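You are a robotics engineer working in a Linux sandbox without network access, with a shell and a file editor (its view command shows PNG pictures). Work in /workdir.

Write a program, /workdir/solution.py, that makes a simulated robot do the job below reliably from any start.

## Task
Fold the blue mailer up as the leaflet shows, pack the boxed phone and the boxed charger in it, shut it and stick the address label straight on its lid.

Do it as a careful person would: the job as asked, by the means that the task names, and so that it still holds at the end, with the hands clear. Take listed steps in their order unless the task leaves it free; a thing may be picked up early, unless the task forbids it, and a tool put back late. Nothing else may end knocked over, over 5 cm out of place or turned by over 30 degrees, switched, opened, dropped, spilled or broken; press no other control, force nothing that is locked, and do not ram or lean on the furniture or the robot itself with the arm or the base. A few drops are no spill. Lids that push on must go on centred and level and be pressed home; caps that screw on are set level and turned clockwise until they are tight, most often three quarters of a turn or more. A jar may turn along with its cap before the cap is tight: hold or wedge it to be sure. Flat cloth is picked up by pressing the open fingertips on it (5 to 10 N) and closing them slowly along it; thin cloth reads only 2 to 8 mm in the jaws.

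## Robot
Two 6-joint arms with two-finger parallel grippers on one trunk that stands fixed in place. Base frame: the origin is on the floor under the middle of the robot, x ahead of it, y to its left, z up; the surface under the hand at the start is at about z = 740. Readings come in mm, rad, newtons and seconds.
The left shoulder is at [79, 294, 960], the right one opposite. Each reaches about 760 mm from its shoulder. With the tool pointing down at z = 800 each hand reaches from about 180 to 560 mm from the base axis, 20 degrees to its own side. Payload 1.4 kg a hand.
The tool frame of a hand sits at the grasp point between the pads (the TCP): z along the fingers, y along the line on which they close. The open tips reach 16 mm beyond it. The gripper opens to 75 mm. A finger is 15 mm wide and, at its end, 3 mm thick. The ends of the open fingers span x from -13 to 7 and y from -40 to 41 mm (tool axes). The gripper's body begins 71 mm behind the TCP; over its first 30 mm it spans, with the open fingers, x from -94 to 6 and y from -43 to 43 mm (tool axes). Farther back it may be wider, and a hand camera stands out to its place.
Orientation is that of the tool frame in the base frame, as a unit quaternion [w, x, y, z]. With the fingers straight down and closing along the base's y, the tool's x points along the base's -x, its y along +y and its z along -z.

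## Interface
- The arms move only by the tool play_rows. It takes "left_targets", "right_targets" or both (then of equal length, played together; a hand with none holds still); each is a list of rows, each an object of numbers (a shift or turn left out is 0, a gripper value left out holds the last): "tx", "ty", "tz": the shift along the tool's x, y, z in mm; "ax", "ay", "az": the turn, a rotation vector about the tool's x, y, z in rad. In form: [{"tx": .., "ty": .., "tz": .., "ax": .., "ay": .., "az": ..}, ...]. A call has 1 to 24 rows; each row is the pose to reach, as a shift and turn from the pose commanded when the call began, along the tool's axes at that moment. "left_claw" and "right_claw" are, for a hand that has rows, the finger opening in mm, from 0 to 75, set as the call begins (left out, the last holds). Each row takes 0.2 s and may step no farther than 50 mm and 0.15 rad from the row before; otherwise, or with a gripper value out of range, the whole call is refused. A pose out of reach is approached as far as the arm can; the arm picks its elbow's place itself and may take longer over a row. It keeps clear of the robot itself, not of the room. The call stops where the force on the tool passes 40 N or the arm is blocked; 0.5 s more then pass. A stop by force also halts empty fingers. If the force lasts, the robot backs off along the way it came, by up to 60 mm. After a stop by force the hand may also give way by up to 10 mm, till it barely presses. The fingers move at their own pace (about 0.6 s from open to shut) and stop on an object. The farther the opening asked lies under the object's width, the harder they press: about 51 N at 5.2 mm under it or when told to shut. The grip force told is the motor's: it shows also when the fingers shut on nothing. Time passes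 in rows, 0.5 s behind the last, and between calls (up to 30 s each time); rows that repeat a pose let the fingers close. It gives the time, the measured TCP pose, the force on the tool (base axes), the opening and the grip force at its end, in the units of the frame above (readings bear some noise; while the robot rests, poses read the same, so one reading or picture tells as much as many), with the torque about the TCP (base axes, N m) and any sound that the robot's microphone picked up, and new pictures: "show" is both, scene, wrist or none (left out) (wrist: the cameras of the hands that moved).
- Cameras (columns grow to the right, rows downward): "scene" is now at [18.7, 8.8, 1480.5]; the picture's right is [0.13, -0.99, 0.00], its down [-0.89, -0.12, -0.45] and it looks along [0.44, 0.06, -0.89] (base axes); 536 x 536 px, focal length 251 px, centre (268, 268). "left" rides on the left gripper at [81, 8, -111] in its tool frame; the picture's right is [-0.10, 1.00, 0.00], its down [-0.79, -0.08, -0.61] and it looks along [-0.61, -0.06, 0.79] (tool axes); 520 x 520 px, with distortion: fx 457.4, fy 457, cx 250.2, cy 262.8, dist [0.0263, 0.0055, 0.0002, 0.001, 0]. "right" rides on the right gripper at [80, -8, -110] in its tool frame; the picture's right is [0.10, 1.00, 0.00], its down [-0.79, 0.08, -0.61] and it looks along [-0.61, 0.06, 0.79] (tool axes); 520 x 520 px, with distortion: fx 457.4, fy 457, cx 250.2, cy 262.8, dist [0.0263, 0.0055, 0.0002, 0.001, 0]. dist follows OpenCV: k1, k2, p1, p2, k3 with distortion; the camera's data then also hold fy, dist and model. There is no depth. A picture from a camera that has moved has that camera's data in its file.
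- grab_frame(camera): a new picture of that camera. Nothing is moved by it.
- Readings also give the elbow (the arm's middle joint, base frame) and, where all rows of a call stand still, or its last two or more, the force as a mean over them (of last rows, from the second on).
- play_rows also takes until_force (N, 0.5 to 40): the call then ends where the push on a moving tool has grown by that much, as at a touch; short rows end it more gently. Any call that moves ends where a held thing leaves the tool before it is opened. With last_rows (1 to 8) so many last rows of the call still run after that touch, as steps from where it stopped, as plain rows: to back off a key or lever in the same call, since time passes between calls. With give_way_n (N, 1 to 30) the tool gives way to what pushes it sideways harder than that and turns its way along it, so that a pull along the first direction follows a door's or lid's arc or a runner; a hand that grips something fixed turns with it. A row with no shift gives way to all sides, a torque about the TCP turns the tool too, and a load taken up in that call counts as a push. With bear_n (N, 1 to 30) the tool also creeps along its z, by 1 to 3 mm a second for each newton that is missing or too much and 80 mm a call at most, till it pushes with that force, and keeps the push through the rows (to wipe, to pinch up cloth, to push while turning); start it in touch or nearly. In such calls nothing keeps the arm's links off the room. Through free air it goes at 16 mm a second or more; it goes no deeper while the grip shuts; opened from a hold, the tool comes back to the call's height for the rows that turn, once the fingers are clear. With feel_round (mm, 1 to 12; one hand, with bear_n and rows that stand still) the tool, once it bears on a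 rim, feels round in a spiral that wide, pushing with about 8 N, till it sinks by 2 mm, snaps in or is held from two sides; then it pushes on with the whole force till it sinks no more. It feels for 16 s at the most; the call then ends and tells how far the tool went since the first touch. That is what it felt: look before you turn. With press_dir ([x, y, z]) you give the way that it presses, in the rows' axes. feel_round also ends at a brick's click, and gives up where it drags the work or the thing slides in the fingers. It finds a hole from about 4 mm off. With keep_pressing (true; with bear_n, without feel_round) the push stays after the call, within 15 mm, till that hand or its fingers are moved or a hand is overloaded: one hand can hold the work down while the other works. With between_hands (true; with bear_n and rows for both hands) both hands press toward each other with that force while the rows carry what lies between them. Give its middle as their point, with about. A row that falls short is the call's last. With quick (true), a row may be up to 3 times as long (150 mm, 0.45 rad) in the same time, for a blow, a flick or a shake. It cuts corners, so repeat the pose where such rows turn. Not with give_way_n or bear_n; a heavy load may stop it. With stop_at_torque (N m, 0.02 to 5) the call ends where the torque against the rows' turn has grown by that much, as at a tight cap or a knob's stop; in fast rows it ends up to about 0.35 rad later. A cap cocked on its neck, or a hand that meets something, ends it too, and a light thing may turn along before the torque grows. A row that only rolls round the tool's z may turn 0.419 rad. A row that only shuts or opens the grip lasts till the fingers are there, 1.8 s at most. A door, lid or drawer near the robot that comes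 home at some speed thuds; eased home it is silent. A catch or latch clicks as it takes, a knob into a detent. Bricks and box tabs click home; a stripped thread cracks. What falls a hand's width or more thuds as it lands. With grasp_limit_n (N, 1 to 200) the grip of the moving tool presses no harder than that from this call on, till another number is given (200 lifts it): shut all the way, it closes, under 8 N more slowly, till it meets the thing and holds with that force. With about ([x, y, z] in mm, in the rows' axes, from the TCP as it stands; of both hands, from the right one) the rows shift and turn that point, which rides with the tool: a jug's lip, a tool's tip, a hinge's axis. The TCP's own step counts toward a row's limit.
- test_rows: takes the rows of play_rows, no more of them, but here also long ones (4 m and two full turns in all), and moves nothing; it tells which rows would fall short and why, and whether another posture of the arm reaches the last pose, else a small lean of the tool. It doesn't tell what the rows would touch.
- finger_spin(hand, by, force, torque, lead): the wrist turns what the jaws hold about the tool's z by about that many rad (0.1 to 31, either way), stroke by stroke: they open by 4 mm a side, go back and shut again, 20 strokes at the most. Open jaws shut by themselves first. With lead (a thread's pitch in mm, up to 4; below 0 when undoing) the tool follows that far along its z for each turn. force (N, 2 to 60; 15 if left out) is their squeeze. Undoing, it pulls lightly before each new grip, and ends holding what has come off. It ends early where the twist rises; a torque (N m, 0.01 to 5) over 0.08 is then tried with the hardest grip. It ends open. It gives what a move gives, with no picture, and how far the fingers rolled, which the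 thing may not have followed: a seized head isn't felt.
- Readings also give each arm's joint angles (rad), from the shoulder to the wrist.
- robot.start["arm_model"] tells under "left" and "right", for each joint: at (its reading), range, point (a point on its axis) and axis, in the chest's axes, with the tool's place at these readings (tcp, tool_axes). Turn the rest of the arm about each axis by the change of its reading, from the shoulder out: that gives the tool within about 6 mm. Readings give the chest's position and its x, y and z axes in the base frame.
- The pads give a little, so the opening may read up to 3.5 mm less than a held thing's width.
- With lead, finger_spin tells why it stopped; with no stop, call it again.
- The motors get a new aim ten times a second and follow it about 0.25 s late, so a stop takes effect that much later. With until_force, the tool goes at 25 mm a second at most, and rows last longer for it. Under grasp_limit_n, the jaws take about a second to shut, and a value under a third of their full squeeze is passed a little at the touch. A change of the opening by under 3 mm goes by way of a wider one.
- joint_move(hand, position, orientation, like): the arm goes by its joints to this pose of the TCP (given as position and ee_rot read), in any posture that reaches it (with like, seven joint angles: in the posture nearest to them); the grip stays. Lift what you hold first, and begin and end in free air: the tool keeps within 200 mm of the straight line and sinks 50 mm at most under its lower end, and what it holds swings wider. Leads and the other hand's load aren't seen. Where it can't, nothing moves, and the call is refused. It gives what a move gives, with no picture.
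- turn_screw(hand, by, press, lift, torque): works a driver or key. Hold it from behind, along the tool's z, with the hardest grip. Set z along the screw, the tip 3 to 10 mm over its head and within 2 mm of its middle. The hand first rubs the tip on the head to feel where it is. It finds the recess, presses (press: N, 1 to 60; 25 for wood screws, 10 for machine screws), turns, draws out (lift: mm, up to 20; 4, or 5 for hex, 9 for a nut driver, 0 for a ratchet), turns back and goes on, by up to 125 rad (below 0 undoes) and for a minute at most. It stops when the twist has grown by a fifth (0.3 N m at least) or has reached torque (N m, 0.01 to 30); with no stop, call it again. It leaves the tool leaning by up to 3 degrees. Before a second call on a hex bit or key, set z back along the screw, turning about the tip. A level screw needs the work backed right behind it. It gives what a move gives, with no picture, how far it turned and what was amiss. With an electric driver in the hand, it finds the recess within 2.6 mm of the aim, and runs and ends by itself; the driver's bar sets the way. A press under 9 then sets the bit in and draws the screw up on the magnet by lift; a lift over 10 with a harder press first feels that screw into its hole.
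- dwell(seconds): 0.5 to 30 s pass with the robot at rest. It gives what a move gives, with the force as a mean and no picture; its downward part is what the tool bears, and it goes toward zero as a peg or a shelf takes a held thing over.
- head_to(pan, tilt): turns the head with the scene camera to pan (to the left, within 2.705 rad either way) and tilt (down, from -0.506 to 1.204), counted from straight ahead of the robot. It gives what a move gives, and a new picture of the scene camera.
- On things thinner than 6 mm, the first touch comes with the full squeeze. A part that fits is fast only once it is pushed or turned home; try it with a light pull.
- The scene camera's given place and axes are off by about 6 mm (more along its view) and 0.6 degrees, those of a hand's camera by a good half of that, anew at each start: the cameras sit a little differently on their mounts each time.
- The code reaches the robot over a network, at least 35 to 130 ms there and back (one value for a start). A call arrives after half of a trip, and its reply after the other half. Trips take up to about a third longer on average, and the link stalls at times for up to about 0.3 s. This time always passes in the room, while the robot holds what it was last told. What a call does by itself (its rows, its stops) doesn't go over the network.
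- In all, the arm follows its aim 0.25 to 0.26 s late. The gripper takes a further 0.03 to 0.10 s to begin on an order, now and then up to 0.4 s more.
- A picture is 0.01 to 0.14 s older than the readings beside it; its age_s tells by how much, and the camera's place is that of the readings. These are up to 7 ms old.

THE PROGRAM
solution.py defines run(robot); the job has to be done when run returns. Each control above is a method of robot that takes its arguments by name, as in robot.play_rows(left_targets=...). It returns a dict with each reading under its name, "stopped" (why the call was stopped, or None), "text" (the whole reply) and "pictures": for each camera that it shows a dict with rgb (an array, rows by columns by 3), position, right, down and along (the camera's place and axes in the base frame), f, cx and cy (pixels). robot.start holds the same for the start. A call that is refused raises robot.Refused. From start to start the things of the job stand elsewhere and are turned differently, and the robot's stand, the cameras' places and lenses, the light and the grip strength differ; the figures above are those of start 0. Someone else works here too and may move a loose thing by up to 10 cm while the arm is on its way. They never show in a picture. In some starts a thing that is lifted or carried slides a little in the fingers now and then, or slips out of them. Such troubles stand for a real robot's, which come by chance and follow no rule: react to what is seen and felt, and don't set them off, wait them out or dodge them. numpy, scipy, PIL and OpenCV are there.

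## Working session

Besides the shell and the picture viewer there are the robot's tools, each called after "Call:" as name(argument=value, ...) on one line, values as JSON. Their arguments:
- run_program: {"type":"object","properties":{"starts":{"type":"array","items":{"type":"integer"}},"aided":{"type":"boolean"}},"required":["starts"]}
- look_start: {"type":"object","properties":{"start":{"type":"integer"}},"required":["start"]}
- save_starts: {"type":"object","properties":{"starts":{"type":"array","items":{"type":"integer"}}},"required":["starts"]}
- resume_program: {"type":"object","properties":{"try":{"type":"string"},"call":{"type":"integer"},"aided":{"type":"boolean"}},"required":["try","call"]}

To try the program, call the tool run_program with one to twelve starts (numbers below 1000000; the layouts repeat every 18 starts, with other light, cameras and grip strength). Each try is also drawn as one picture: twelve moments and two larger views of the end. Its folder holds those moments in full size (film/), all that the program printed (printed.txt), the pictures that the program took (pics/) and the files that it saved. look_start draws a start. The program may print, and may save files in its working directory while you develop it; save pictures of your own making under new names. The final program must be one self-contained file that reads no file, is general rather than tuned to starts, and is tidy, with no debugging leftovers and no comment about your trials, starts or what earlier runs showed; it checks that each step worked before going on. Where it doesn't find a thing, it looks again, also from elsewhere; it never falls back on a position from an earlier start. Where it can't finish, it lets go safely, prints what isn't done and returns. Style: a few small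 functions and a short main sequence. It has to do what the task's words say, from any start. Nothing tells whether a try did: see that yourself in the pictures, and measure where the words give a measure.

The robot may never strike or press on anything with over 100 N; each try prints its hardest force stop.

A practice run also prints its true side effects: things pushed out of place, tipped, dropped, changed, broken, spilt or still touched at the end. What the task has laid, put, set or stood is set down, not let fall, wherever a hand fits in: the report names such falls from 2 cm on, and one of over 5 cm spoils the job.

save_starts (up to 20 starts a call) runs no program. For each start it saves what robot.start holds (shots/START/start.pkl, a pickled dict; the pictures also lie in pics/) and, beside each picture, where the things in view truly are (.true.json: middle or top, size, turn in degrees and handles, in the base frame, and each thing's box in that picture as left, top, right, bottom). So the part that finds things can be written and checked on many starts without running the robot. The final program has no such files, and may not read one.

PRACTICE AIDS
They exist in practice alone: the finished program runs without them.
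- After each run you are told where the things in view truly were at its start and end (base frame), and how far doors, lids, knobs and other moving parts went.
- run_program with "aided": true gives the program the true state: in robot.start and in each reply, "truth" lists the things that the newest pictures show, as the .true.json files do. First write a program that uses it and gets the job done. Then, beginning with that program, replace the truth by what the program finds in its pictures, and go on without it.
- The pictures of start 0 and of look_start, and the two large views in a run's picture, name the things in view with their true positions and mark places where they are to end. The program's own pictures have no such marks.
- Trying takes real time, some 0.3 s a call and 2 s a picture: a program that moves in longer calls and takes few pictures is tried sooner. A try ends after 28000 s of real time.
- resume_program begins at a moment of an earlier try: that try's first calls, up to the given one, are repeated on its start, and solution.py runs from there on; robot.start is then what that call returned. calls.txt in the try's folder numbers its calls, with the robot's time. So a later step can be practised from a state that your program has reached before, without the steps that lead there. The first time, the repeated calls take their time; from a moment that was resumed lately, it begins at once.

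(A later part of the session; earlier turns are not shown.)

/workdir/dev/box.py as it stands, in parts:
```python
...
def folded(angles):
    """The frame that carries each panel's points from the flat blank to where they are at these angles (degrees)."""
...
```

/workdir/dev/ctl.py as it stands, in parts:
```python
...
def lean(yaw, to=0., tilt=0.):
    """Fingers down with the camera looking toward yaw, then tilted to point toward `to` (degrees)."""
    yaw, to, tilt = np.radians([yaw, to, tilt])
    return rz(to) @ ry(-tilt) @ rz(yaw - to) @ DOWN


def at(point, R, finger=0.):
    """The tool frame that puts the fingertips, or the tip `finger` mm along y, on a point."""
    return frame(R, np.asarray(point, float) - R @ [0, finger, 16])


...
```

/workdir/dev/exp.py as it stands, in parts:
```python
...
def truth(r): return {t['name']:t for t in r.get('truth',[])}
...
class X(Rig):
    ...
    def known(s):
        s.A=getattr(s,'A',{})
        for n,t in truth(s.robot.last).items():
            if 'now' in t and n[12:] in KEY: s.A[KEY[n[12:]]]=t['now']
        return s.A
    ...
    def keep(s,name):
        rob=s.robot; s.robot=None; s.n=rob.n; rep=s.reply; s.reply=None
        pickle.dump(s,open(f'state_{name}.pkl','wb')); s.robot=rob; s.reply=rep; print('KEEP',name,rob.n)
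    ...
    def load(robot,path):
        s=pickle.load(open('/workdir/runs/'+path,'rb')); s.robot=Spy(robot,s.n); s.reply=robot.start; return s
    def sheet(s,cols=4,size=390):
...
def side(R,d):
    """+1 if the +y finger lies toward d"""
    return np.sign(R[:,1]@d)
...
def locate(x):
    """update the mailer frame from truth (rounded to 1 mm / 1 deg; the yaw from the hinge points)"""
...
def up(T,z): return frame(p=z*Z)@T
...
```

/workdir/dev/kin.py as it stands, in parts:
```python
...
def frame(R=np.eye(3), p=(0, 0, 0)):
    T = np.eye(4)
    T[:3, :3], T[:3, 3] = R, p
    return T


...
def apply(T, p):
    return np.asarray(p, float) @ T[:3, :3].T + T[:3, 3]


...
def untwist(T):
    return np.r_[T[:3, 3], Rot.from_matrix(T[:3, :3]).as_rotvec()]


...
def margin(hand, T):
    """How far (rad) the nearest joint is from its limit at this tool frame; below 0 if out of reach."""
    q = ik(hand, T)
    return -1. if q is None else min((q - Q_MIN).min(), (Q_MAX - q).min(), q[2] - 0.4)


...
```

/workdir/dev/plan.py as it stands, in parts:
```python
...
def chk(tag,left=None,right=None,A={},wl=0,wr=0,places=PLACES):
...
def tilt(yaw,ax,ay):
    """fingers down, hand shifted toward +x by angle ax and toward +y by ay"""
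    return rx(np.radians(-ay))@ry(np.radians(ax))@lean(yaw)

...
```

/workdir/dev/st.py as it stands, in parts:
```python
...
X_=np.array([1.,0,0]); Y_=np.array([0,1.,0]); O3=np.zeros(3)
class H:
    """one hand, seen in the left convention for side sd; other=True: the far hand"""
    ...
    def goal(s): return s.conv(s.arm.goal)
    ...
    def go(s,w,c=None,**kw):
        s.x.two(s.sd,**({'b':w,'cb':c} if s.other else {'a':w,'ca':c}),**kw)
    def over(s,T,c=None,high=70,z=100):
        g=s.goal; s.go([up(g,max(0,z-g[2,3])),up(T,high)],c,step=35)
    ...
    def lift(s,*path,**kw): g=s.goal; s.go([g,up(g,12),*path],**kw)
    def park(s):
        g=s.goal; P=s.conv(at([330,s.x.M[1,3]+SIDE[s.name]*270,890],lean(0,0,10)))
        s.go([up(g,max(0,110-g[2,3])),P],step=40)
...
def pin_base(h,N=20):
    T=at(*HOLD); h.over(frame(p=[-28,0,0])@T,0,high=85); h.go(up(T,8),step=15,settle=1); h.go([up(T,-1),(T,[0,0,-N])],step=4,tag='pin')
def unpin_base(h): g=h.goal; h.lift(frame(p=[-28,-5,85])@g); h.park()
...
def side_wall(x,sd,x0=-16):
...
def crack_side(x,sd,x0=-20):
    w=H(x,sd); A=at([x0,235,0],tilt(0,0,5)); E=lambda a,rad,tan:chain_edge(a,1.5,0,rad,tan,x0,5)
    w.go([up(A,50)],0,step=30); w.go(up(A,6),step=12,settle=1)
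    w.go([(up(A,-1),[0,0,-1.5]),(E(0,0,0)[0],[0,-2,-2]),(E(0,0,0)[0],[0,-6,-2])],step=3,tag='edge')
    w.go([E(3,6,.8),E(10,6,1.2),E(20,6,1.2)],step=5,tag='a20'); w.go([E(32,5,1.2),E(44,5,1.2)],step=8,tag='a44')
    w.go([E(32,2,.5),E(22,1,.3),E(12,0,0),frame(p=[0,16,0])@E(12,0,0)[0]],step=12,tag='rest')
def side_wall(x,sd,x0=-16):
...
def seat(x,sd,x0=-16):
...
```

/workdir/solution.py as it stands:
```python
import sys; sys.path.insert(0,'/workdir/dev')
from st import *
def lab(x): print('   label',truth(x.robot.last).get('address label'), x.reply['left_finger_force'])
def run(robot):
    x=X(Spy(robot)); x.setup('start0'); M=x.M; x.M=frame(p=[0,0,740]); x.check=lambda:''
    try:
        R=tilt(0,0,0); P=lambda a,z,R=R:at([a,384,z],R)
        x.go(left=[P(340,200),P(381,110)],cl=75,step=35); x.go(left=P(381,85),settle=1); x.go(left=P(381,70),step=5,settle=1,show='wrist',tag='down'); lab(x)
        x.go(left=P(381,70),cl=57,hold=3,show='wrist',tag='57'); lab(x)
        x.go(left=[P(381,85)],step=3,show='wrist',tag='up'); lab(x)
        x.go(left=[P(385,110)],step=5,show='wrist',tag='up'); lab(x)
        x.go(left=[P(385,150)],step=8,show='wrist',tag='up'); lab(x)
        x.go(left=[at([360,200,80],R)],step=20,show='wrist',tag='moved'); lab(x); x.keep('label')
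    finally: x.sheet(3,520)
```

```bash
cd /workdir/dev; cat box.py geo.py plan.py last.sh vis0.py
```

```text
from kin import *

UP = np.array([0, 0, 1.])
# panel: parent, a point on its crease, the way it runs from there, its outline on the flat blank
PANELS = {'base': (None, (0, 0), (1, 0), [(-51.6, -93.2), (51.6, -93.2), (51.6, 93.2), (-51.6, 93.2)]),
          'front': ('base', (-51.6, 0), (-1, 0), [(-51.6, -90), (-51.6, 90), (-114.6, 90), (-114.6, -90)]),
          'back': ('base', (51.6, 0), (1, 0), [(51.6, -90), (114.2, -90), (114.2, 90), (51.6, 90)]),
          'lid': ('back', (114.2, 0), (1, 0), [(114.2, -82.5), (215, -82.5), (215, 82.5), (114.2, 82.5)]),
          'tuck': ('lid', (215, 0), (1, 0), [(215, -77.3), (251, -77.3), (261, -74.3), (268, -67.3), (271, -57),
                                             (271, 57), (268, 67.3), (261, 74.3), (251, 77.3), (215, 77.3)])}
for s in (1, -1):
    for name, parent, y, outline in (
            ('front ear', 'front', 90, [(-112.8, 90), (-55, 90), (-54.5, 132), (-58, 137), (-98, 137), (-111.5, 112)]),
            ('back ear', 'back', 90, [(55, 90), (112.8, 90), (111.5, 112), (98, 137), (58, 137), (54.5, 132)]),
            ('wing', 'lid', 82.5, [(116, 82.5), (207.2, 82.5), (188.3, 136), (158, 136), (139.5, 124), (127.3, 110.5), (120.3, 97)]),
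            ('outer', 'base', 93.2, [(-51.6, 93.2), (51.6, 93.2), (53, 156.3), (-53, 156.3)]),
            ('top', ('outer', s), 156.3, [(-48.4, 156.3), (48.4, 156.3), (48.2, 163), (-48.2, 163)]),
            ('inner', ('top', s), 163, [(-48.2, 163), (48.2, 163), (46, 223.3), (-46, 223.3)])):
        PANELS[name, s] = (parent, (0, y * s), (0, s), [(a, b * s) for a, b in outline][::s])


def folded(angles):
    """The frame that carries each panel's points from the flat blank to where they are at these angles (degrees)."""
    frames = {None: np.eye(4)}
    for name, (parent, point, out, _) in PANELS.items():
        R = Rot.from_rotvec(np.cross([*out, 0], UP) * np.radians(angles.get(name, 0))).as_matrix()
        pivot = np.array([*point, 1.5])
        frames[name] = frames[parent] @ frame(R, pivot - R @ pivot)
    return frames
import sys; sys.path.insert(0,'/workdir/dev')
from ctl import *
from scipy.spatial import cKDTree, ConvexHull
def skin(V,step=5.):
    V=np.array(V,float); out=[]
    for s in ConvexHull(V).simplices:
        a,b,c=V[s]; n=int(max(np.linalg.norm(a-b),np.linalg.norm(a-c),np.linalg.norm(b-c))/step)+1
        out+=[a+(b-a)*i/n+(c-a)*j/n for i in range(n+1) for j in range(n+1-i)]
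    out=np.array(out); _,i=np.unique(np.round(out/step*1.5),axis=0,return_index=True); return np.r_[out[i],V]
def box(x,y,z): return [(a,b,c) for a in x for b in y for c in z]
def cyl(c0,c1,r):
    c0,c1=np.array(c0,float),np.array(c1,float); d=(c1-c0)/np.linalg.norm(c1-c0); u=np.cross(d,[.3,.5,.8]); u/=np.linalg.norm(u); v=np.cross(d,u)
    return [c+r*(np.cos(a)*u+np.sin(a)*v) for c in (c0,c1) for a in np.arange(12)*np.pi/6]
FING=np.r_[skin(box((-6,6),(0,3),(16,))+box((-40,6),(0,10),(-25,))),skin(box((-40,6),(0,10),(-25,))+box((-70,6),(0,24),(-62,))),skin(box((-90,6),(0,24),(-71,-62)))]
RACK=skin(box((-70,-20),(-57,57),(-73,-88)))
BODY=skin(box((-94,6),(-43,43),(-71,-101))); MOT=skin(cyl([-44,0,-100],[-44,0,-195],30))
CAM={h:skin(box((72,105),(8*s-14,8*s+14),(-138,-105))) for h,s in SIDE.items()}; STALK=skin(box((-20,80),(-4,4),(-128,-120)))
def parts(h,T,w):
    q=ik(h,T); P,A,_=chain(h,q)
    d={'fing':apply(T,np.r_[FING+[0,w/2,0],(FING+[0,w/2,0])*[1,-1,1]]),'body':apply(T,np.r_[BODY,RACK] if w<45 else BODY),'mot':apply(T,MOT),'cam':apply(T,CAM[h]),'stalk':apply(T,STALK)}
    d['w5']=skin(cyl(P[4]-SIDE[h]*A[4]*10,P[4]+SIDE[h]*A[4]*70,30),8); d['w4']=skin(cyl(P[3]-A[3]*35,P[3]+A[3]*35,30),8)
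    d['fore']=skin(cyl(P[3],P[3]+(P[2]-P[3])*.6,30),10)
    return d
def dist(A,B):
    out=[]
    for a in A:
        t=cKDTree(A[a])
        for b in B: out.append((t.query(B[b],distance_upper_bound=150)[0].min(),a,b))
    return sorted(out)

from box import *
def boxdist(P,angles):
    """distance of points (mailer frame) to each panel"""
    F=folded(angles); out={}
    for n,(_,_,_,poly) in PANELS.items():
        Q=apply(inv(F[n]),P); A=np.array(poly,float); E=np.roll(A,-1,0)-A; N=np.c_[E[:,1],-E[:,0]]/np.linalg.norm(E,axis=1)[:,None]
        N*=np.sign(((A-A.mean(0))*N).sum(1))[:,None]
        d=np.maximum(((Q[:,None,:2]-A)*N).sum(2).max(1),0); out[n]=np.hypot(d,np.maximum(np.abs(Q[:,2]-1.5)-1.5,0))
    return out
def touching(h,T,w,M,angles,lim=4):
    o=[]
    for part,P in parts(h,T,w).items():
        if part in('fore','w4','w5'): continue
        Q=apply(inv(M),P); far=np.linalg.norm(apply(inv(T),P)[:,2:]-16,axis=1)>14
        for n,d in boxdist(Q[far],angles).items():
            if d.min()<lim: o.append(f"{h[0]}.{part}~{n if isinstance(n,str) else n[0]+'+-'[n[1]<0]}:{d.min():.0f}")
        if Q[far,2].min()<lim: o.append(f'{h[0]}.{part}~table:{Q[far,2].min():.0f}')
    return o
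import sys; sys.path.insert(0,'/workdir/dev')
from ctl import *; from box import *; import geo
np.set_printoptions(precision=1,suppress=True,linewidth=220)
PLACES=[(376,36),(360,-15),(420,10),(400,130),(400,240)]
def plate(P): return np.hypot(np.maximum(P[:,0]-150,0),np.maximum(np.abs(P[:,2]-883)-10,0)).min()
def chk(tag,left=None,right=None,A={},wl=0,wr=0,places=PLACES):
    H={h:(T,w) for h,T,w in (('left',left,wl),('right',right,wr)) if T is not None}; o=f'{tag:9s}'
    for h,(T,w) in H.items():
        Ms=[frame(rz(np.radians([*p,0][2])),[*p[:2],740]) for p in places]
        o+=f' {h[0]}m '+' '.join(f'{margin(h,M@T):.2f}' for M in Ms)
        PP=[(M,np.vstack(list(geo.parts(h,M@T,w).values()))) for M in Ms if ik(h,M@T) is not None]
        if PP:
            pl=[int(plate(P)) for M,P in PP]; wall=max((P[:,0]-M[0,3]+np.abs(P[:,1]-M[1,3])).max() for M,P in PP)
            o+=(f' plate{pl}' if min(pl)<50 else '')+(f' wall{wall:.0f}' if wall>480 else '')
    for p in places:
        M=frame(rz(np.radians([*p,0][2])),[*p[:2],740])
        if all(ik(h,M@T) is not None for h,(T,w) in H.items()):
            if len(H)==2:
                d=geo.dist(*[geo.parts(h,M@T,w) for h,(T,w) in H.items()]); o+=' | '+' '.join(f'{b}~{c}:{a:.0f}' for a,b,c in d[:2] if a<80)
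            o+=' | '+' '.join(t for h,(T,w) in H.items() for t in geo.touching(h,M@T,w,M,A,6)); break
    print(o)
Z=np.array([0,0,1.])
def unit(a): return np.array([np.cos(np.radians(a)),np.sin(np.radians(a)),0])
def inpoly(P,poly):
    A=np.array(poly,float); E=np.roll(A,-1,0)-A; N=np.c_[E[:,1],-E[:,0]]/np.linalg.norm(E,axis=1)[:,None]
    N*=np.sign(((A-A.mean(0))*N).sum(1))[:,None]
    return ((P[:,None,:2]-A)*N).sum(2).max(1)<0
FINE=np.r_[geo.skin(geo.box((-6,6),(-3,3),(16,))+geo.box((-40,6),(-10,10),(-25,)),1.5),geo.FING,geo.FING*[1,-1,1],geo.BODY,geo.RACK,geo.CAM['left']]
def tilt(yaw,ax,ay):
    """fingers down, hand shifted toward +x by angle ax and toward +y by ay"""
    return rx(np.radians(-ay))@ry(np.radians(ax))@lean(yaw)

def arc(hinge,out,a,r,off=0.):
    a=np.radians(a); out=np.array(out,float)
    return np.array(hinge,float)+r*(np.cos(a)*out+np.sin(a)*Z)+off*(np.sin(a)*out-np.cos(a)*Z)
#!/bin/bash
d=$(ls -d /workdir/runs/*/ | sort | tail -1); echo $d; cut -c1-${1:-220} $d/log.txt; tail -4 $d/printed.txt | cut -c1-200
import cv2, numpy as np
from kin import *
def cam_frame(pic):
    R=np.array([pic['right'],pic['down'],pic['along']]).T
    return frame(Rot.from_matrix(R).as_matrix(),pic['position'])
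def project(pic,T,P):
    c=apply(inv(T),P); z=np.maximum(c[...,2],1e-3); x,y=c[...,0]/z,c[...,1]/z
    k1,k2,p1,p2,k3=pic.get('dist',np.zeros(5))
    r2=np.minimum(x*x+y*y,4); g=1+r2*(k1+r2*(k2+r2*k3))
    u=x*g+2*p1*x*y+p2*(r2+2*x*x); v=y*g+p1*(r2+2*y*y)+2*p2*x*y
    return np.stack([pic['f']*u+pic['cx'],pic.get('fy',pic['f'])*v+pic['cy']],-1)
def rectify(pic,T,xr=(-130,285),yr=(-240,240),z=3,s=2.):
    X,Y=np.meshgrid(np.arange(xr[1],xr[0],-1/s),np.arange(yr[1],yr[0],-1/s),indexing='ij')
    uv=project(pic,T,np.stack([X,Y,X*0+z],-1)).astype(np.float32)
    return cv2.remap(pic['rgb'],uv[...,0],uv[...,1],cv2.INTER_CUBIC)
```

```bash
cd /workdir/runs; ls | tail -15; ls 059_start0 061_start0; cat 059_start0/solution.py 2>/dev/null; cut -c1-200 059_start0/log.txt
```

```text
047_start0
048_start0
049_start0
050_start0
051_start0
052_start0
053_start0
054_start0
055_start0
056_start0
057_start0
058_start0
059_start0
060_start0
061_start0
059_start0:
calls.txt
film
film.png
log.txt
pics
printed.txt
servo.pkl
solution.py
state_box.pkl
state_side.pkl

061_start0:
calls.txt
film
film.png
log.txt
pics
printed.txt
servo.pkl
solution.py
state_label.pkl
import sys; sys.path.insert(0,'/workdir/dev')
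from st import *
QUIET+=['lfe','lbe','rfe','rbe']
def run(robot):
    x=X.load(robot,'057_start0/state_w24.pkl')
    try:
        sd=-1; w=H(x,sd); h=H(x,sd,True)
        seat(x,sd); w.park(); unpin_base(h); locate(x); x.keep('side')
        sd=1; w=H(x,sd); h=H(x,sd,True)
        pin_base(h); crack_side(x,sd); side_wall(x,sd); seat(x,sd); w.park(); unpin_base(h); locate(x); x.keep('box')
    finally: x.sheet()
159 shut       r [-15.6 -90.3  30.5] e[ 0.4 -0.3  0.5] f[-0.1  0.   0.1] w9 r6 | M[385, 32, 741] -2 t0 F=85 B=85 ro=90 rt=69 ri=111 r.fing~front ear-:3 r.fing~outer-:0 r.fing~top-:0 r.fing~inner-:0
grip 31.2 8.8
160 drag       r [-21.5 -95.5  21.7] e[-5.5 -5.5 -2.3] f[  0.5   0.1 -24.1] w9 r28 | M[385, 32, 741] -2 t0 F=85 B=85 ro=90 rt=70 ri=110 r.fing~front ear-:0 r.fing~outer-:1 r.fing~top-:0 r.fing~inner-:
163 again      r [-15.  -89.7  32.7] e[1.  0.3 2.7] f[ 0.5  0.8 -1.9] w9 r2 | M[385, 32, 741] -2 t0 F=84 B=85 ro=90 rt=74 ri=106 r.fing~front ear-:2 r.fing~outer-:0 r.fing~top-:0 r.fing~inner-:0
grip 16.2 8.9
   ! 164 ['heard: click']
164 drag       r [-20.9 -94.1  15.4] e[-4.9 -4.1 -8.6] f[ -1.1  -0.4 -19. ] w9 r19 | M[385, 32, 741] -2 t0 F=84 B=85 ro=90 rt=84 ri=96 r.fing~front ear-:0 r.fing~outer-:2 r.fing~top-:0 r.fing~inner-:0
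166 loose      r [-16.9 -87.8  17.7] e[-0.9  2.1 -0.6] f[-0.1 -0.1  0.5] w22 r3 | M[385, 32, 741] -2 t0 F=84 B=85 ro=90 rt=84 ri=96 r.fing~outer-:3
170 press      r [-10.7 -93.3  67.1] e[-2.7 -3.3 -0.9] f[ -0.1   0.  -21.2] w0 r19 | M[385, 32, 741] -2 t0 F=84 B=85 ro=90 rt=88 ri=92 
171 off        r [ -33.  -161.6  119.9] e[ 0.  -1.6  1.9] f[-0.2  0.3 -0.6] w0 r6 | M[385, 32, 741] -2 t0 F=84 B=85 ro=90 rt=88 ri=91 
    located 175 [385.   31.7] -2.0 M[385, 32, 741] -2 t0 ro=90 rt=88 ri=91
KEEP side 175
179 pin        r [-15.2 -44.8   2.9] e[-3.2 -4.8 -1.1] f[ -0.4  -0.3 -17.6] w0 r16 | M[385, 32, 741] -2 t0 F=84 B=85 ro=90 rt=88 ri=91 
183 edge       l [-17.8 224.4   1.7] e[ 2.2 -1.8  1.7] f[-0.1 -5.8 -2.2] w0 r7 | M[385, 32, 741] -2 t0 F=84 B=85 ro=90 rt=88 ri=91 
184 a20        l [-18.  213.9  44.6] e[ 2.  -4.5  0.4] f[-0.  -5.4  0. ] w0 r6 | M[385, 31, 741] -2 t0 F=84 B=85 lo=7 lt=14 li=13 ro=90 rt=88 ri=91 
185 a44        l [-18.2 180.9  88.8] e[ 1.8 -8.9 -1.2] f[-0.2 -2.7  1.2] w0 r3 | M[385, 31, 741] -2 t0 F=84 B=85 lo=25 lt=27 li=15 ro=90 rt=88 ri=91 
186 rest       l [-23.5 238.5  24.5] e[-3.5 -0.8 -2.4] f[0.1 0.1 2.8] w0 r3 | M[385, 31, 741] -2 t0 F=84 B=85 lo=7 lt=10 ro=90 rt=88 ri=91 
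189 edge       l [-15.6 221.6   6.8] e[ 0.4 -3.7  2.5] f[ 0.2 -3.4 -2.2] w0 r10 | M[385, 31, 741] -2 t0 F=84 B=85 lo=2 lt=16 li=5 ro=90 rt=88 ri=91 l.fing~inner+:1
190 a45        l [-13.7 179.6  83.6] e[ 2.3 -8.6  3.5] f[ 0.2 -1.2 -1.6] w0 r5 | M[384, 31, 741] -2 t0 F=84 B=85 lo=30 lt=26 li=11 ro=90 rt=88 ri=91 l.fing~inner+:3
191 a90        l [-14.2  87.3 105.4] e[ 1.8 -4.9  0.5] f[-0.2 -0.5  0.3] w0 r3 | M[384, 31, 741] -2 t0 F=84 B=85 lo=86 lt=19 li=6 ro=90 rt=88 ri=91 
192 open       l [-13.1  93.8  93.6] e[ 2.9 -5.2  1.4] f[-0.6 -0.2  0.1] w60 r5 | M[384, 31, 741] -2 t0 F=84 B=84 lo=90 lt=33 li=12 ro=90 rt=88 ri=91 
193 flat       l [-15.3  78.3  60.8] e[ 0.7 -1.7 -1.4] f[-0.  -0.6 -2.9] w60 r5 | M[384, 31, 741] -2 t0 F=84 B=84 lo=90 lt=82 li=12 ro=90 rt=88 ri=91 
194 down       l [-17.5  79.2  27.5] e[-1.5 -2.7 -1.9] f[-0.4  1.9 -0.1] w60 r6 | M[384, 31, 741] -2 t0 F=84 B=84 lo=90 lt=93 li=42 ro=90 rt=88 ri=91 
195 w24        l [-17.5  83.   28.3] e[-1.5 -1.  -1.7] f[-0.3  0.2  1. ] w24 r4 | M[384, 31, 741] -2 t0 F=84 B=84 lo=89 lt=93 li=68 ro=90 rt=88 ri=91 l.fing~front ear+:3 l.fing~outer+:0 l.fing~top+:1
196 shut       l [-17.4  89.5  29.2] e[-1.4 -0.5 -0.8] f[-0.4  0.   0.9] w9 r6 | M[384, 31, 741] -2 t0 F=84 B=84 lo=90 lt=71 li=110 ro=90 rt=88 ri=91 l.fing~front ear+:2 l.fing~outer+:0 l.fing~top+:0 
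grip 24.5 9.0
   ! 197 ['heard: click']
197 drag       l [-24.8  92.6  21.3] e[-8.8  2.6 -2.7] f[  0.5   0.2 -23. ] w9 r25 | M[384, 31, 741] -2 t0 F=84 B=84 lo=90 lt=81 li=100 ro=90 rt=88 ri=91 l.fing~front ear+:1 l.fing~outer+:2 l.fing~top
199 loose      l [-17.1  89.1  28.4] e[-0.1 -0.5  0.6] f[-0.4  0.3  1.1] w22 r4 | M[384, 31, 741] -2 t0 F=84 B=84 lo=90 lt=81 li=98 ro=90 rt=88 ri=91 
203 press      l [-13.1  91.9  65.6] e[-5.1  1.9 -2.4] f[ -0.4   0.1 -19.9] w0 r17 | M[384, 31, 741] -2 t0 F=84 lo=90 lt=85 li=94 ro=90 rt=88 ri=91 
204 off        l [-35.6 160.3 120.8] e[-2.6  0.3  2.8] f[ 0.  -0.6 -1. ] w0 r4 | M[384, 31, 741] -2 t0 F=84 B=84 lo=90 lt=85 li=94 ro=90 rt=88 ri=91 
    located 208 [384.  31.] -2.0 M[384, 31, 741] -2 t0 lo=90 lt=85 li=94 ro=90 rt=88 ri=91
KEEP box 208
```

```bash
cd /workdir
python3 - <<'E'
import json
for s in range(18):
    T={t['name']:t for t in json.load(open(f'/workdir/shots/{s}/pics/000_scene.true.json'))['things']} if 1 else 0
    if s==0:
        for n,t in T.items():
            if 'mailer ' not in n: print(t)
    print(s,[(n[6:9],[int(v) for v in t.get('centre',t.get('top'))],t['size'],t['yaw']) for n,t in T.items() if 'boxed' in n])
E
```

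```text
{'name': 'blue mailer', 'centre': [376.0, 36.0, 741.0], 'size': [186.0, 103.0, 3.0], 'yaw': -86.0, 'tilt': 0, 'foot_top_z': [740.0, 743.0], 'box': [248, 257, 307, 289]}
{'name': 'boxed phone', 'centre': [547.0, -158.0, 749.0], 'size': [56.0, 128.0, 19.0], 'yaw': 46.0, 'tilt': 0, 'foot_top_z': [740.0, 759.0], 'box': [320, 221, 359, 250]}
{'name': 'boxed charger', 'centre': [366.0, -279.0, 750.0], 'size': [46.0, 78.0, 20.0], 'yaw': 77.0, 'tilt': 0, 'foot_top_z': [740.0, 760.0], 'box': [369, 272, 390, 300]}
{'name': 'address label', 'centre': [414.0, 384.0, 815.0], 'size': [60.0, 80.0, 0.0], 'yaw': -90.0, 'tilt': 0, 'foot_top_z': [815.0, 816.0], 'box': [156, 228, 182, 251]}
{'name': 'label feeder', 'centre': [457.0, 384.0, 777.0], 'size': [120.0, 118.0, 75.0], 'yaw': -90.0, 'tilt': 0, 'foot_top_z': [740.0, 815.0], 'box': [151, 213, 198, 255]}
0 [('pho', [547, -158, 749], [56.0, 128.0, 19.0], 46.0), ('cha', [366, -279, 750], [46.0, 78.0, 20.0], 77.0)]
1 [('pho', [478, -124, 749], [56.0, 128.0, 19.0], -39.0), ('cha', [563, 17, 750], [46.0, 78.0, 20.0], 147.0)]
2 [('pho', [393, -251, 749], [56.0, 128.0, 19.0], -35.0), ('cha', [574, -226, 750], [46.0, 78.0, 20.0], -20.0)]
3 [('pho', [354, -320, 749], [56.0, 128.0, 19.0], 104.0), ('cha', [474, -181, 750], [46.0, 78.0, 20.0], -45.0)]
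4 [('pho', [364, -302, 749], [56.0, 128.0, 19.0], 64.0), ('cha', [546, -330, 750], [46.0, 78.0, 20.0], -28.0)]
5 [('pho', [368, -188, 749], [56.0, 128.0, 19.0], 177.0), ('cha', [546, -204, 750], [46.0, 78.0, 20.0], 47.0)]
6 [('pho', [240, -214, 749], [56.0, 128.0, 19.0], -38.0), ('cha', [351, -260, 750], [46.0, 78.0, 20.0], 174.0)]
7 [('pho', [402, -365, 749], [56.0, 128.0, 19.0], 33.0), ('cha', [501, -314, 750], [46.0, 78.0, 20.0], -18.0)]
8 [('pho', [627, -104, 749], [56.0, 128.0, 19.0], -108.0), ('cha', [430, -237, 750], [46.0, 78.0, 20.0], 1.0)]
9 [('pho', [257, -281, 749], [56.0, 128.0, 19.0], -20.0), ('cha', [465, -353, 750], [46.0, 78.0, 20.0], 142.0)]
10 [('pho', [413, -379, 749], [56.0, 128.0, 19.0], -5.0), ('cha', [514, -248, 750], [46.0, 78.0, 20.0], -82.0)]
11 [('pho', [282, -300, 749], [56.0, 128.0, 19.0], 60.0), ('cha', [437, -247, 750], [46.0, 78.0, 20.0], 45.0)]
12 [('pho', [291, -231, 749], [56.0, 128.0, 19.0], 127.0), ('cha', [499, -257, 750], [46.0, 78.0, 20.0], -146.0)]
13 [('pho', [329, -210, 749], [56.0, 128.0, 19.0], 108.0), ('cha', [478, -219, 750], [46.0, 78.0, 20.0], -45.0)]
14 [('pho', [408, -277, 749], [56.0, 128.0, 19.0], -83.0), ('cha', [563, -248, 750], [46.0, 78.0, 20.0], -2.0)]
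15 [('pho', [254, -272, 749], [56.0, 128.0, 19.0], 104.0), ('cha', [449, -210, 750], [46.0, 78.0, 20.0], -104.0)]
16 [('pho', [326, -315, 749], [56.0, 128.0, 19.0], -23.0), ('cha', [474, -217, 750], [46.0, 78.0, 20.0], 163.0)]
17 [('pho', [363, -242, 749], [56.0, 128.0, 19.0], -59.0), ('cha', [548, -146, 750], [46.0, 78.0, 20.0], 154.0)]
```

```bash
cd /workdir/dev; cat > t.py <<'E'
from plan import *
A0={'front':84,'back':85}
for s in (1,-1): A0.update({('front ear',s):90,('back ear',s):90,('outer',s):90,('top',s):88,('inner',s):92})
def TK(tau,beta,flip,lid=0,r=30,depth=18):
    A={**A0,'lid':lid,'tuck':tau}; F=folded(A)['tuck']; b=np.radians(beta)
    z=np.array([-np.sin(b),np.cos(b),0]); y=np.array([0,0,flip*1.]); R=np.c_[np.cross(y,z),y,z]
    return F@at([215+r,-77.3+depth,1.5],R),A
for beta in (0,15,30,45):
  for flip in (1,-1):
    print('beta',beta,'flip',flip)
    for tau in (0,45,90,120,150):
        T,A=TK(tau,beta,flip); chk(f't{tau}',None,T,A,places=[(376,36),(360,-15),(420,10),(400,130)])
E
python3 t.py | cut -c1-150 | sed 's/r.fing~tuck:0//'
```

```text
beta 0 flip 1
t0        rm 0.20 0.08 0.12 0.39 | 
t45       rm 0.20 0.10 0.14 0.34 | 
t90       rm -0.06 -0.16 0.05 0.12 | 
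t120      rm -0.17 -0.27 -0.04 0.04 | 
t150      rm -0.47 -0.47 -0.47 -0.47 | r.fing~lid:5  r.fing~wing-:0
beta 0 flip -1
t0        rm -1.00 -1.00 -1.00 -1.00 | r.fing~lid:3  r.fing~wing-:0
t45       rm -0.38 -0.38 -0.38 -0.38 | r.fing~lid:3  r.fing~wing-:0
t90       rm 0.18 0.08 0.12 0.35 | r.fing~lid:3  r.fing~wing-:2
t120      rm 0.19 0.08 0.12 0.36 | r.fing~lid:1  r.fing~wing-:0
t150      rm 0.20 0.08 0.12 0.36 | r.fing~lid:0  r.fing~wing-:0
beta 15 flip 1
t0        rm 0.33 0.26 0.28 0.47 | 
t45       rm 0.52 0.39 0.42 0.72 | 
t90       rm -0.12 -0.23 -0.01 0.08 | 
t120      rm -0.57 -0.76 -0.47 -0.26 | 
t150      rm -0.74 -0.98 -0.69 -0.40 |  r.fing~wing-:0
beta 15 flip -1
t0        rm -0.28 0.10 -0.05 -0.62 | 
t45       rm 0.06 0.23 0.16 -0.09 | 
t90       rm 0.10 0.04 0.22 0.25 | 
t120      rm -0.27 -0.45 -0.20 -0.02 |  r.fing~wing-:2
t150      rm -0.57 -0.83 -0.53 -0.23 | r.fing~lid:1  r.fing~wing-:0
beta 30 flip 1
t0        rm 0.56 0.51 0.52 0.65 | 
t45       rm 0.68 0.57 0.75 0.98 | 
t90       rm -0.17 -0.32 -0.07 0.08 plate[33, 18, 72, 61] | 
t120      rm -0.76 -0.96 -0.66 -0.42 plate[59, 48, 97, 84] |  r.body~front:0 r.body~front ear-:0 r.body~outer-:0 r.body~top-:0 r.body~inn
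t150      rm -0.94 -1.14 -0.87 -0.60 |  r.fing~front ear-:0 r.fing~back ear-:0 r.fing~outer-:0 r.fing~top-:0 r.fing~inner-:0 r.body~front
beta 30 flip -1
t0        rm 0.01 0.24 0.17 -0.29 | 
t45       rm 0.16 0.30 0.25 0.01 | 
t90       rm -0.01 -0.09 0.11 0.17 | 
t120      rm -0.55 -0.71 -0.45 -0.27 |  r.fing~wing-:5
t150      rm -0.87 -1.08 -0.80 -0.55 | r.fing~lid:4  r.fing~wing-:0 r.cam~table:-10
beta 45 flip 1
t0        rm 0.60 0.56 0.40 0.43 | 
t45       rm 0.77 0.63 0.88 1.06 | 
t90       rm -0.14 -0.32 -0.07 0.13 plate[14, 4, 47, 41] | 
t120      rm -0.84 -1.06 -0.76 -0.49 plate[49, 39, 83, 63] |  r.body~front:0 r.body~front ear-:0 r.body~outer-:0 r.body~top-:0 r.body~inn
t150      rm -1.01 -1.19 -0.94 -0.68 |  r.fing~back ear-:0 r.fing~outer-:0 r.fing~top-:0 r.fing~inner-:0 r.body~base:0 r.body~front:0 r.b
beta 45 flip -1
t0        rm 0.08 0.24 0.20 -0.15 | 
t45       rm 0.16 0.27 0.25 0.03 | 
t90       rm -0.10 -0.21 0.01 0.12 plate[60, 45, 102, 88] | 
t120      rm -0.75 -0.93 -0.64 -0.46 | 
t150      rm -1.04 -1.22 -0.95 -0.73 |  r.fing~wing-:1 r.cam~base:0 r.cam~front:0 r.cam~front ear-:0 r.cam~outer-:0 r.cam~inner-:0 r.cam~
```

```bash
cd /workdir/dev; cat > t.py <<'E'
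from plan import *
A0={'front':84,'back':85}
for s in (1,-1): A0.update({('front ear',s):90,('back ear',s):90,('outer',s):90,('top',s):88,('inner',s):92})
FLIP=np.diag([1.,-1,1,1]); PL=[(376,36),(360,-15),(420,10),(400,130)]
for yaw,ay in ((-90,35),(90,30),(90,40)):
  for sd in (1,-1):
    print('yaw',yaw,'ay',ay,'sd',sd)
    for (a,b,w,ang) in ((80,116,30,0),(33,104,50,55),(30,80,62,100),(31,56,62,135),(58,56,6,172)):
        R=tilt(yaw,0,ay); T=at([a,b,105],R,np.sign(R[:,1]@[-1,0,0])*w/2); A={**A0,('wing',sd):ang}
        if sd>0: chk(f'w{ang}',T,None,A,wl=w,places=PL)
        else: chk(f'w{ang}',None,FLIP@T@FLIP,A,wr=w,places=PL)
E
python3 t.py | cut -c1-170 | sed 's/[rl].fing~wing.:.//'
```

```text
yaw -90 ay 35 sd 1
w0        lm 0.67 0.78 0.57 0.44 | 
w55       lm 0.78 0.89 0.70 0.48 | 
w100      lm 0.81 0.90 0.72 0.55 |  l.body~tuck:2
w135      lm 0.84 0.92 0.73 0.63 |  l.body~tuck:0
w172      lm 0.84 0.92 0.73 0.63 | l.fing~lid:0 l.fing~tuck:0  l.body~tuck:0
yaw -90 ay 35 sd -1
w0        rm 0.76 0.75 0.59 0.66 | 
w55       rm 0.87 0.85 0.72 0.81 | 
w100      rm 0.88 0.87 0.73 0.78 |  r.body~tuck:2
w135      rm 0.88 0.90 0.74 0.66 |  r.body~tuck:0
w172      rm 0.89 0.90 0.74 0.67 | r.fing~lid:0 r.fing~tuck:0  r.body~tuck:0
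yaw 90 ay 30 sd 1
w0        lm 0.44 0.29 0.38 0.46 | 
w55       lm 0.39 0.23 0.33 0.58 | 
w100      lm 0.32 0.16 0.27 0.60 | 
w135      lm 0.25 0.10 0.21 0.53 | 
w172      lm 0.25 0.09 0.21 0.53 | l.fing~lid:0 l.fing~tuck:5 
yaw 90 ay 30 sd -1
w0        rm 0.24 0.37 0.33 0.03 | 
w55       rm 0.18 0.32 0.28 -0.03 | 
w100      rm 0.12 0.25 0.22 -0.08 | 
w135      rm 0.06 0.18 0.16 -0.12 | 
w172      rm 0.06 0.18 0.16 -0.13 | r.fing~lid:0 r.fing~tuck:5 
yaw 90 ay 40 sd 1
w0        lm 0.50 0.33 0.42 0.42 | 
w55       lm 0.46 0.27 0.38 0.54 | 
w100      lm 0.37 0.19 0.31 0.60 | 
w135      lm 0.29 0.12 0.24 0.61 | 
w172      lm 0.29 0.12 0.24 0.61 | l.fing~lid:0 
yaw 90 ay 40 sd -1
w0        rm 0.27 0.43 0.37 0.03 | 
w55       rm 0.21 0.38 0.32 -0.03 | 
w100      rm 0.14 0.29 0.25 -0.09 | 
w135      rm 0.07 0.21 0.18 -0.14 | 
w172      rm 0.07 0.21 0.18 -0.14 | r.fing~lid:0 
```

```bash
cd /workdir/dev; cat >> st.py <<'E'

def pack(x,name,level):
    t=truth(x.robot.grab_frame(camera='scene'))[name]; h=H(x,1,True); c=apply(inv(x.M),[*t['centre'][:2],744])
    w=t['size'][0]; yaw=t['yaw']+90-np.degrees(untwist(x.M)[5]); best=[]
    for y in (yaw,yaw+180):
        for tl in (0,10,20,30):
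            R=lambda a:lean(a)@ry(np.radians(tl*np.sign(np.cos(np.radians(y-10)))))
            for s in (1,-1):
                R=lambda a:lean(a)@ry(np.radians(tl*s)); G=at(c+[0,0,tl*.1],R(y)); P=at([0,0,7+level+tl*.1],R(90))
                m=min(margin('right',x.M@T) for T in (G,up(G,100),P,up(P,100))); best.append((min(m,.25)-tl*.002,y,tl*s,G,P))
    m,y,tl,G,P=max(best,key=lambda b:b[0]); print('   pack',name,m,y,tl)
    h.over(G,75,high=80,z=120); h.go(up(G,25),step=20,settle=1,show='wrist',tag='above'); h.go(G,step=10,settle=1)
    h.go(G,0,hold=5,grasp_limit_n=25,tag='grip'); F=[0,0,t['size'][1]/60]
    h.go([(up(G,20),F),(up(G,100),F),(frame(p=[-15,-40,100-level])@P,F),(up(P,85-level),F)],step=25,settle=1,tag='carry')
    h.go((up(P,8),F),step=15,settle=1); h.go([(up(P,-1),[0,0,-2])],step=3,tag='set')
    h.go(P,w+9,hold=3,grasp_limit_n=200); h.go([up(P,90),frame(p=[-20,-60,110])@P],step=20,tag='out',show='scene')
def pin_wall(h,N=16):
    T=at([-22,-89,66],tilt(0,-5,-28)); h.over(frame(p=[0,-15,0])@T,0,high=45); h.go(up(T,7),step=12,settle=1); h.go([up(T,-1),(T,[0,0,-N])],step=4,tag='pin')
def unpin_wall(h): g=h.goal; h.lift(frame(p=[-10,-50,50])@g); h.park()
def wing(x,sd):
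    w=H(x,sd); R=tilt(-90,0,42); sg=side(R,-X_); P=lambda a,b,g,fx=0,fy=0:(at([a,b,103],R,sg*g/2),[fx,fy,0])
    w.go([up(w.goal,max(0,130-w.goal[2,3])),frame(p=[0,60,25])@P(82,116,30)[0]],30,step=35); w.go(P(82,116,30),step=15,settle=1)
    w.go([P(62,117,30,-1.5),P(44,115,30,-2.5,-.5),P(32,106,30,-2,-1.5)],step=8,tag='w50')
    w.go([P(27,95,62,-1,-2.3),P(27,80,62,0,-2.3)],62,step=8,tag='w95'); w.go([P(29,66,62,.7,-2),P(32,54,62,1,-1)],step=6,tag='w130',show='scene')
    G=at([58,54,103],R); w.go(G,0,step=4,hold=9,grasp_limit_n=30,tag='squeeze')
    G=frame(p=[-14,0,0])@G; w.go(G,44,hold=2,grasp_limit_n=200); w.go([frame(p=-75*R[:,2])@G,frame(p=-110*R[:,2])@G],step=15,tag='off',show='scene')
E
cat > ../solution.py <<'E'
import sys; sys.path.insert(0,'/workdir/dev')
from st import *
QUIET+=['lfe','lbe','rfe','rbe']
def goods(x):
    for n,t in truth(x.robot.last).items():
        if 'boxed' in n: print('   ',n,apply(inv(x.M),t['centre']),t['yaw'],t['tilt'])
def run(robot):
    x=X.load(robot,'059_start0/state_side.pkl')
    try:
        locate(x); sd=1; w=H(x,sd); h=H(x,sd,True)
        pin_base(h)
        for k in range(3):
            crack_side(x,sd)
            if x.known()[('outer',1)]>3: break
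        side_wall(x,sd); seat(x,sd); w.park(); unpin_base(h); locate(x); x.keep('box')
        QUIET.extend(['lo','ro','li','ri'])
        pack(x,'boxed phone',0); goods(x); pack(x,'boxed charger',19); goods(x); h.park(); locate(x); x.keep('packed')
        pin_wall(h); wing(x,1); w.park(); unpin_wall(h); locate(x); x.keep('wing1')
    finally: x.sheet()
E
```

```text
(no output)
```

Call:
resume_program(try="059_start0", call=175, aided=true)

```text
start 0: the program ran to its end; ended at 588 s after 93 calls; force stops 0; side effects: none; picture: runs/062_start0/film.png
truly, at the start (base frame, mm): blue mailer middle [376.0, 36.0, 741.0], turned -86.0 degrees; boxed phone middle [547.0, -158.0, 749.0], turned 46.0 degrees; blue mailer inside top [380.0, 37.0, 743.0], turned -86.0 degrees; boxed charger middle [366.0, -279.0, 750.0], turned 77.0 degrees; address label middle [414.0, 384.0, 815.0], turned -90.0 degrees; blue mailer left wall top middle [363.0, 196.0, 741.0], turned to -0.0 degrees (shut 90.0, open 0.0); blue mailer left outer wall middle [366.0, 161.0, 741.0], turned to -0.0 degrees (shut 90.0, open 0.0); blue mailer left inner wall middle [360.0, 229.0, 741.0], turned to -0.0 degrees (shut 90.0, open 0.0); blue mailer left front ear middle [286.0, 142.0, 741.0], turned to -0.0 degrees (shut 90.0, open 0.0); blue mailer left back ear middle [448.0, 155.0, 741.0], turned to 0.0 degrees (shut 90.0, open 0.0); blue mailer front wall middle [293.0, 30.0, 741.0], turned to 0.0 degrees (shut 90.0, open 0.0); blue mailer right front ear middle [303.0, -82.0, 741.0], turned to -0.0 degrees (shut 90.0, open 0.0); blue mailer back wall middle [459.0, 43.0, 741.0], turned to -0.0 degrees (shut 90.0, open 0.0); blue mailer left lid wing middle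 [531.0, 154.0, 741.0], turned to 0.0 degrees (shut 90.0, open 0.0); label feeder middle [457.0, 384.0, 777.0], turned -90.0 degrees; blue mailer right inner wall middle [391.0, -157.0, 741.0], turned to -0.0 degrees (shut 90.0, open 0.0)
truly, at the end (base frame, mm): blue mailer middle [277.0, 2.0, 793.0], turned -82.0 degrees; boxed phone middle [558.0, -145.0, 749.0], turned 45.0 degrees; blue mailer inside top [278.0, 3.0, 789.0], turned -82.0 degrees; boxed charger middle [397.0, -3.0, 753.0], turned -168.0 degrees; address label middle [414.0, 384.0, 815.0], turned -90.0 degrees; blue mailer right outer wall middle [321.0, -86.0, 793.0], turned to 89.6 degrees (shut 90.0, open 0.0); blue mailer right inner wall middle [321.0, -79.0, 793.0], turned to 91.7 degrees (shut 90.0, open 0.0); label feeder middle [457.0, 384.0, 777.0], turned -90.0 degrees; blue mailer right lid wing middle [402.0, -87.0, 742.0], turned to 1.2 degrees (shut 90.0, open 0.0); blue mailer front wall middle [308.0, 7.0, 844.0], turned to 91.2 degrees (shut 90.0, open 0.0); blue mailer left front ear middle [294.0, 96.0, 821.0], turned to 89.5 degrees (shut 90.0, open 0.0); blue mailer left outer wall middle [296.0, 99.0, 793.0], turned to 89.6 degrees (shut 90.0, open 0.0); blue mailer left lid wing middle [374.0, 122.0, 742.0], turned to 0.2 degrees (shut 90.0, open 0.0); blue mailer left back ear middle [294.0, 96.0, 764.0], turned to 89.5 degrees (shut 90.0, open 0.0); blue mailer back wall middle [308.0, 7.0, 742.0], turned to 90.1 degrees (shut 90.0, open 0.0); blue mailer lid middle [389.0, 17.0, 742.0], turned to -0.0 degrees (shut 90.0, open 0.0)
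truly, parts that move: blue mailer left wall top turns from 90 (shut) to 0 (open) degrees: -0 at the start, -0.6 to 93.3 on the way, 83.7 at the end; blue mailer left outer wall turns from 90 (shut) to 0 (open) degrees: -0 at the start, -0 to 90.4 on the way, 89.6 at the end; blue mailer left inner wall turns from 90 (shut) to 0 (open) degrees: -0 at the start, -0.3 to 113.7 on the way, 95.6 at the end; blue mailer left front ear turns from 90 (shut) to 0 (open) degrees: -0 at the start, -0 to 90.5 on the way, 89.5 at the end; blue mailer left back ear turns from 90 (shut) to 0 (open) degrees: 0 at the start, 0 to 89.9 on the way, 89.5 at the end; blue mailer front wall turns from 90 (shut) to 0 (open) degrees: 0 at the start, 0 to 91.2 on the way, 91.2 at the end; blue mailer right front ear turns from 90 (shut) to 0 (open) degrees: -0 at the start, -0 to 91.4 on the way, 89.4 at the end; blue mailer back wall turns from 90 (shut) to 0 (open) degrees: -0 at the start, -0 to 90.2 on the way, 90.1 at the end
```

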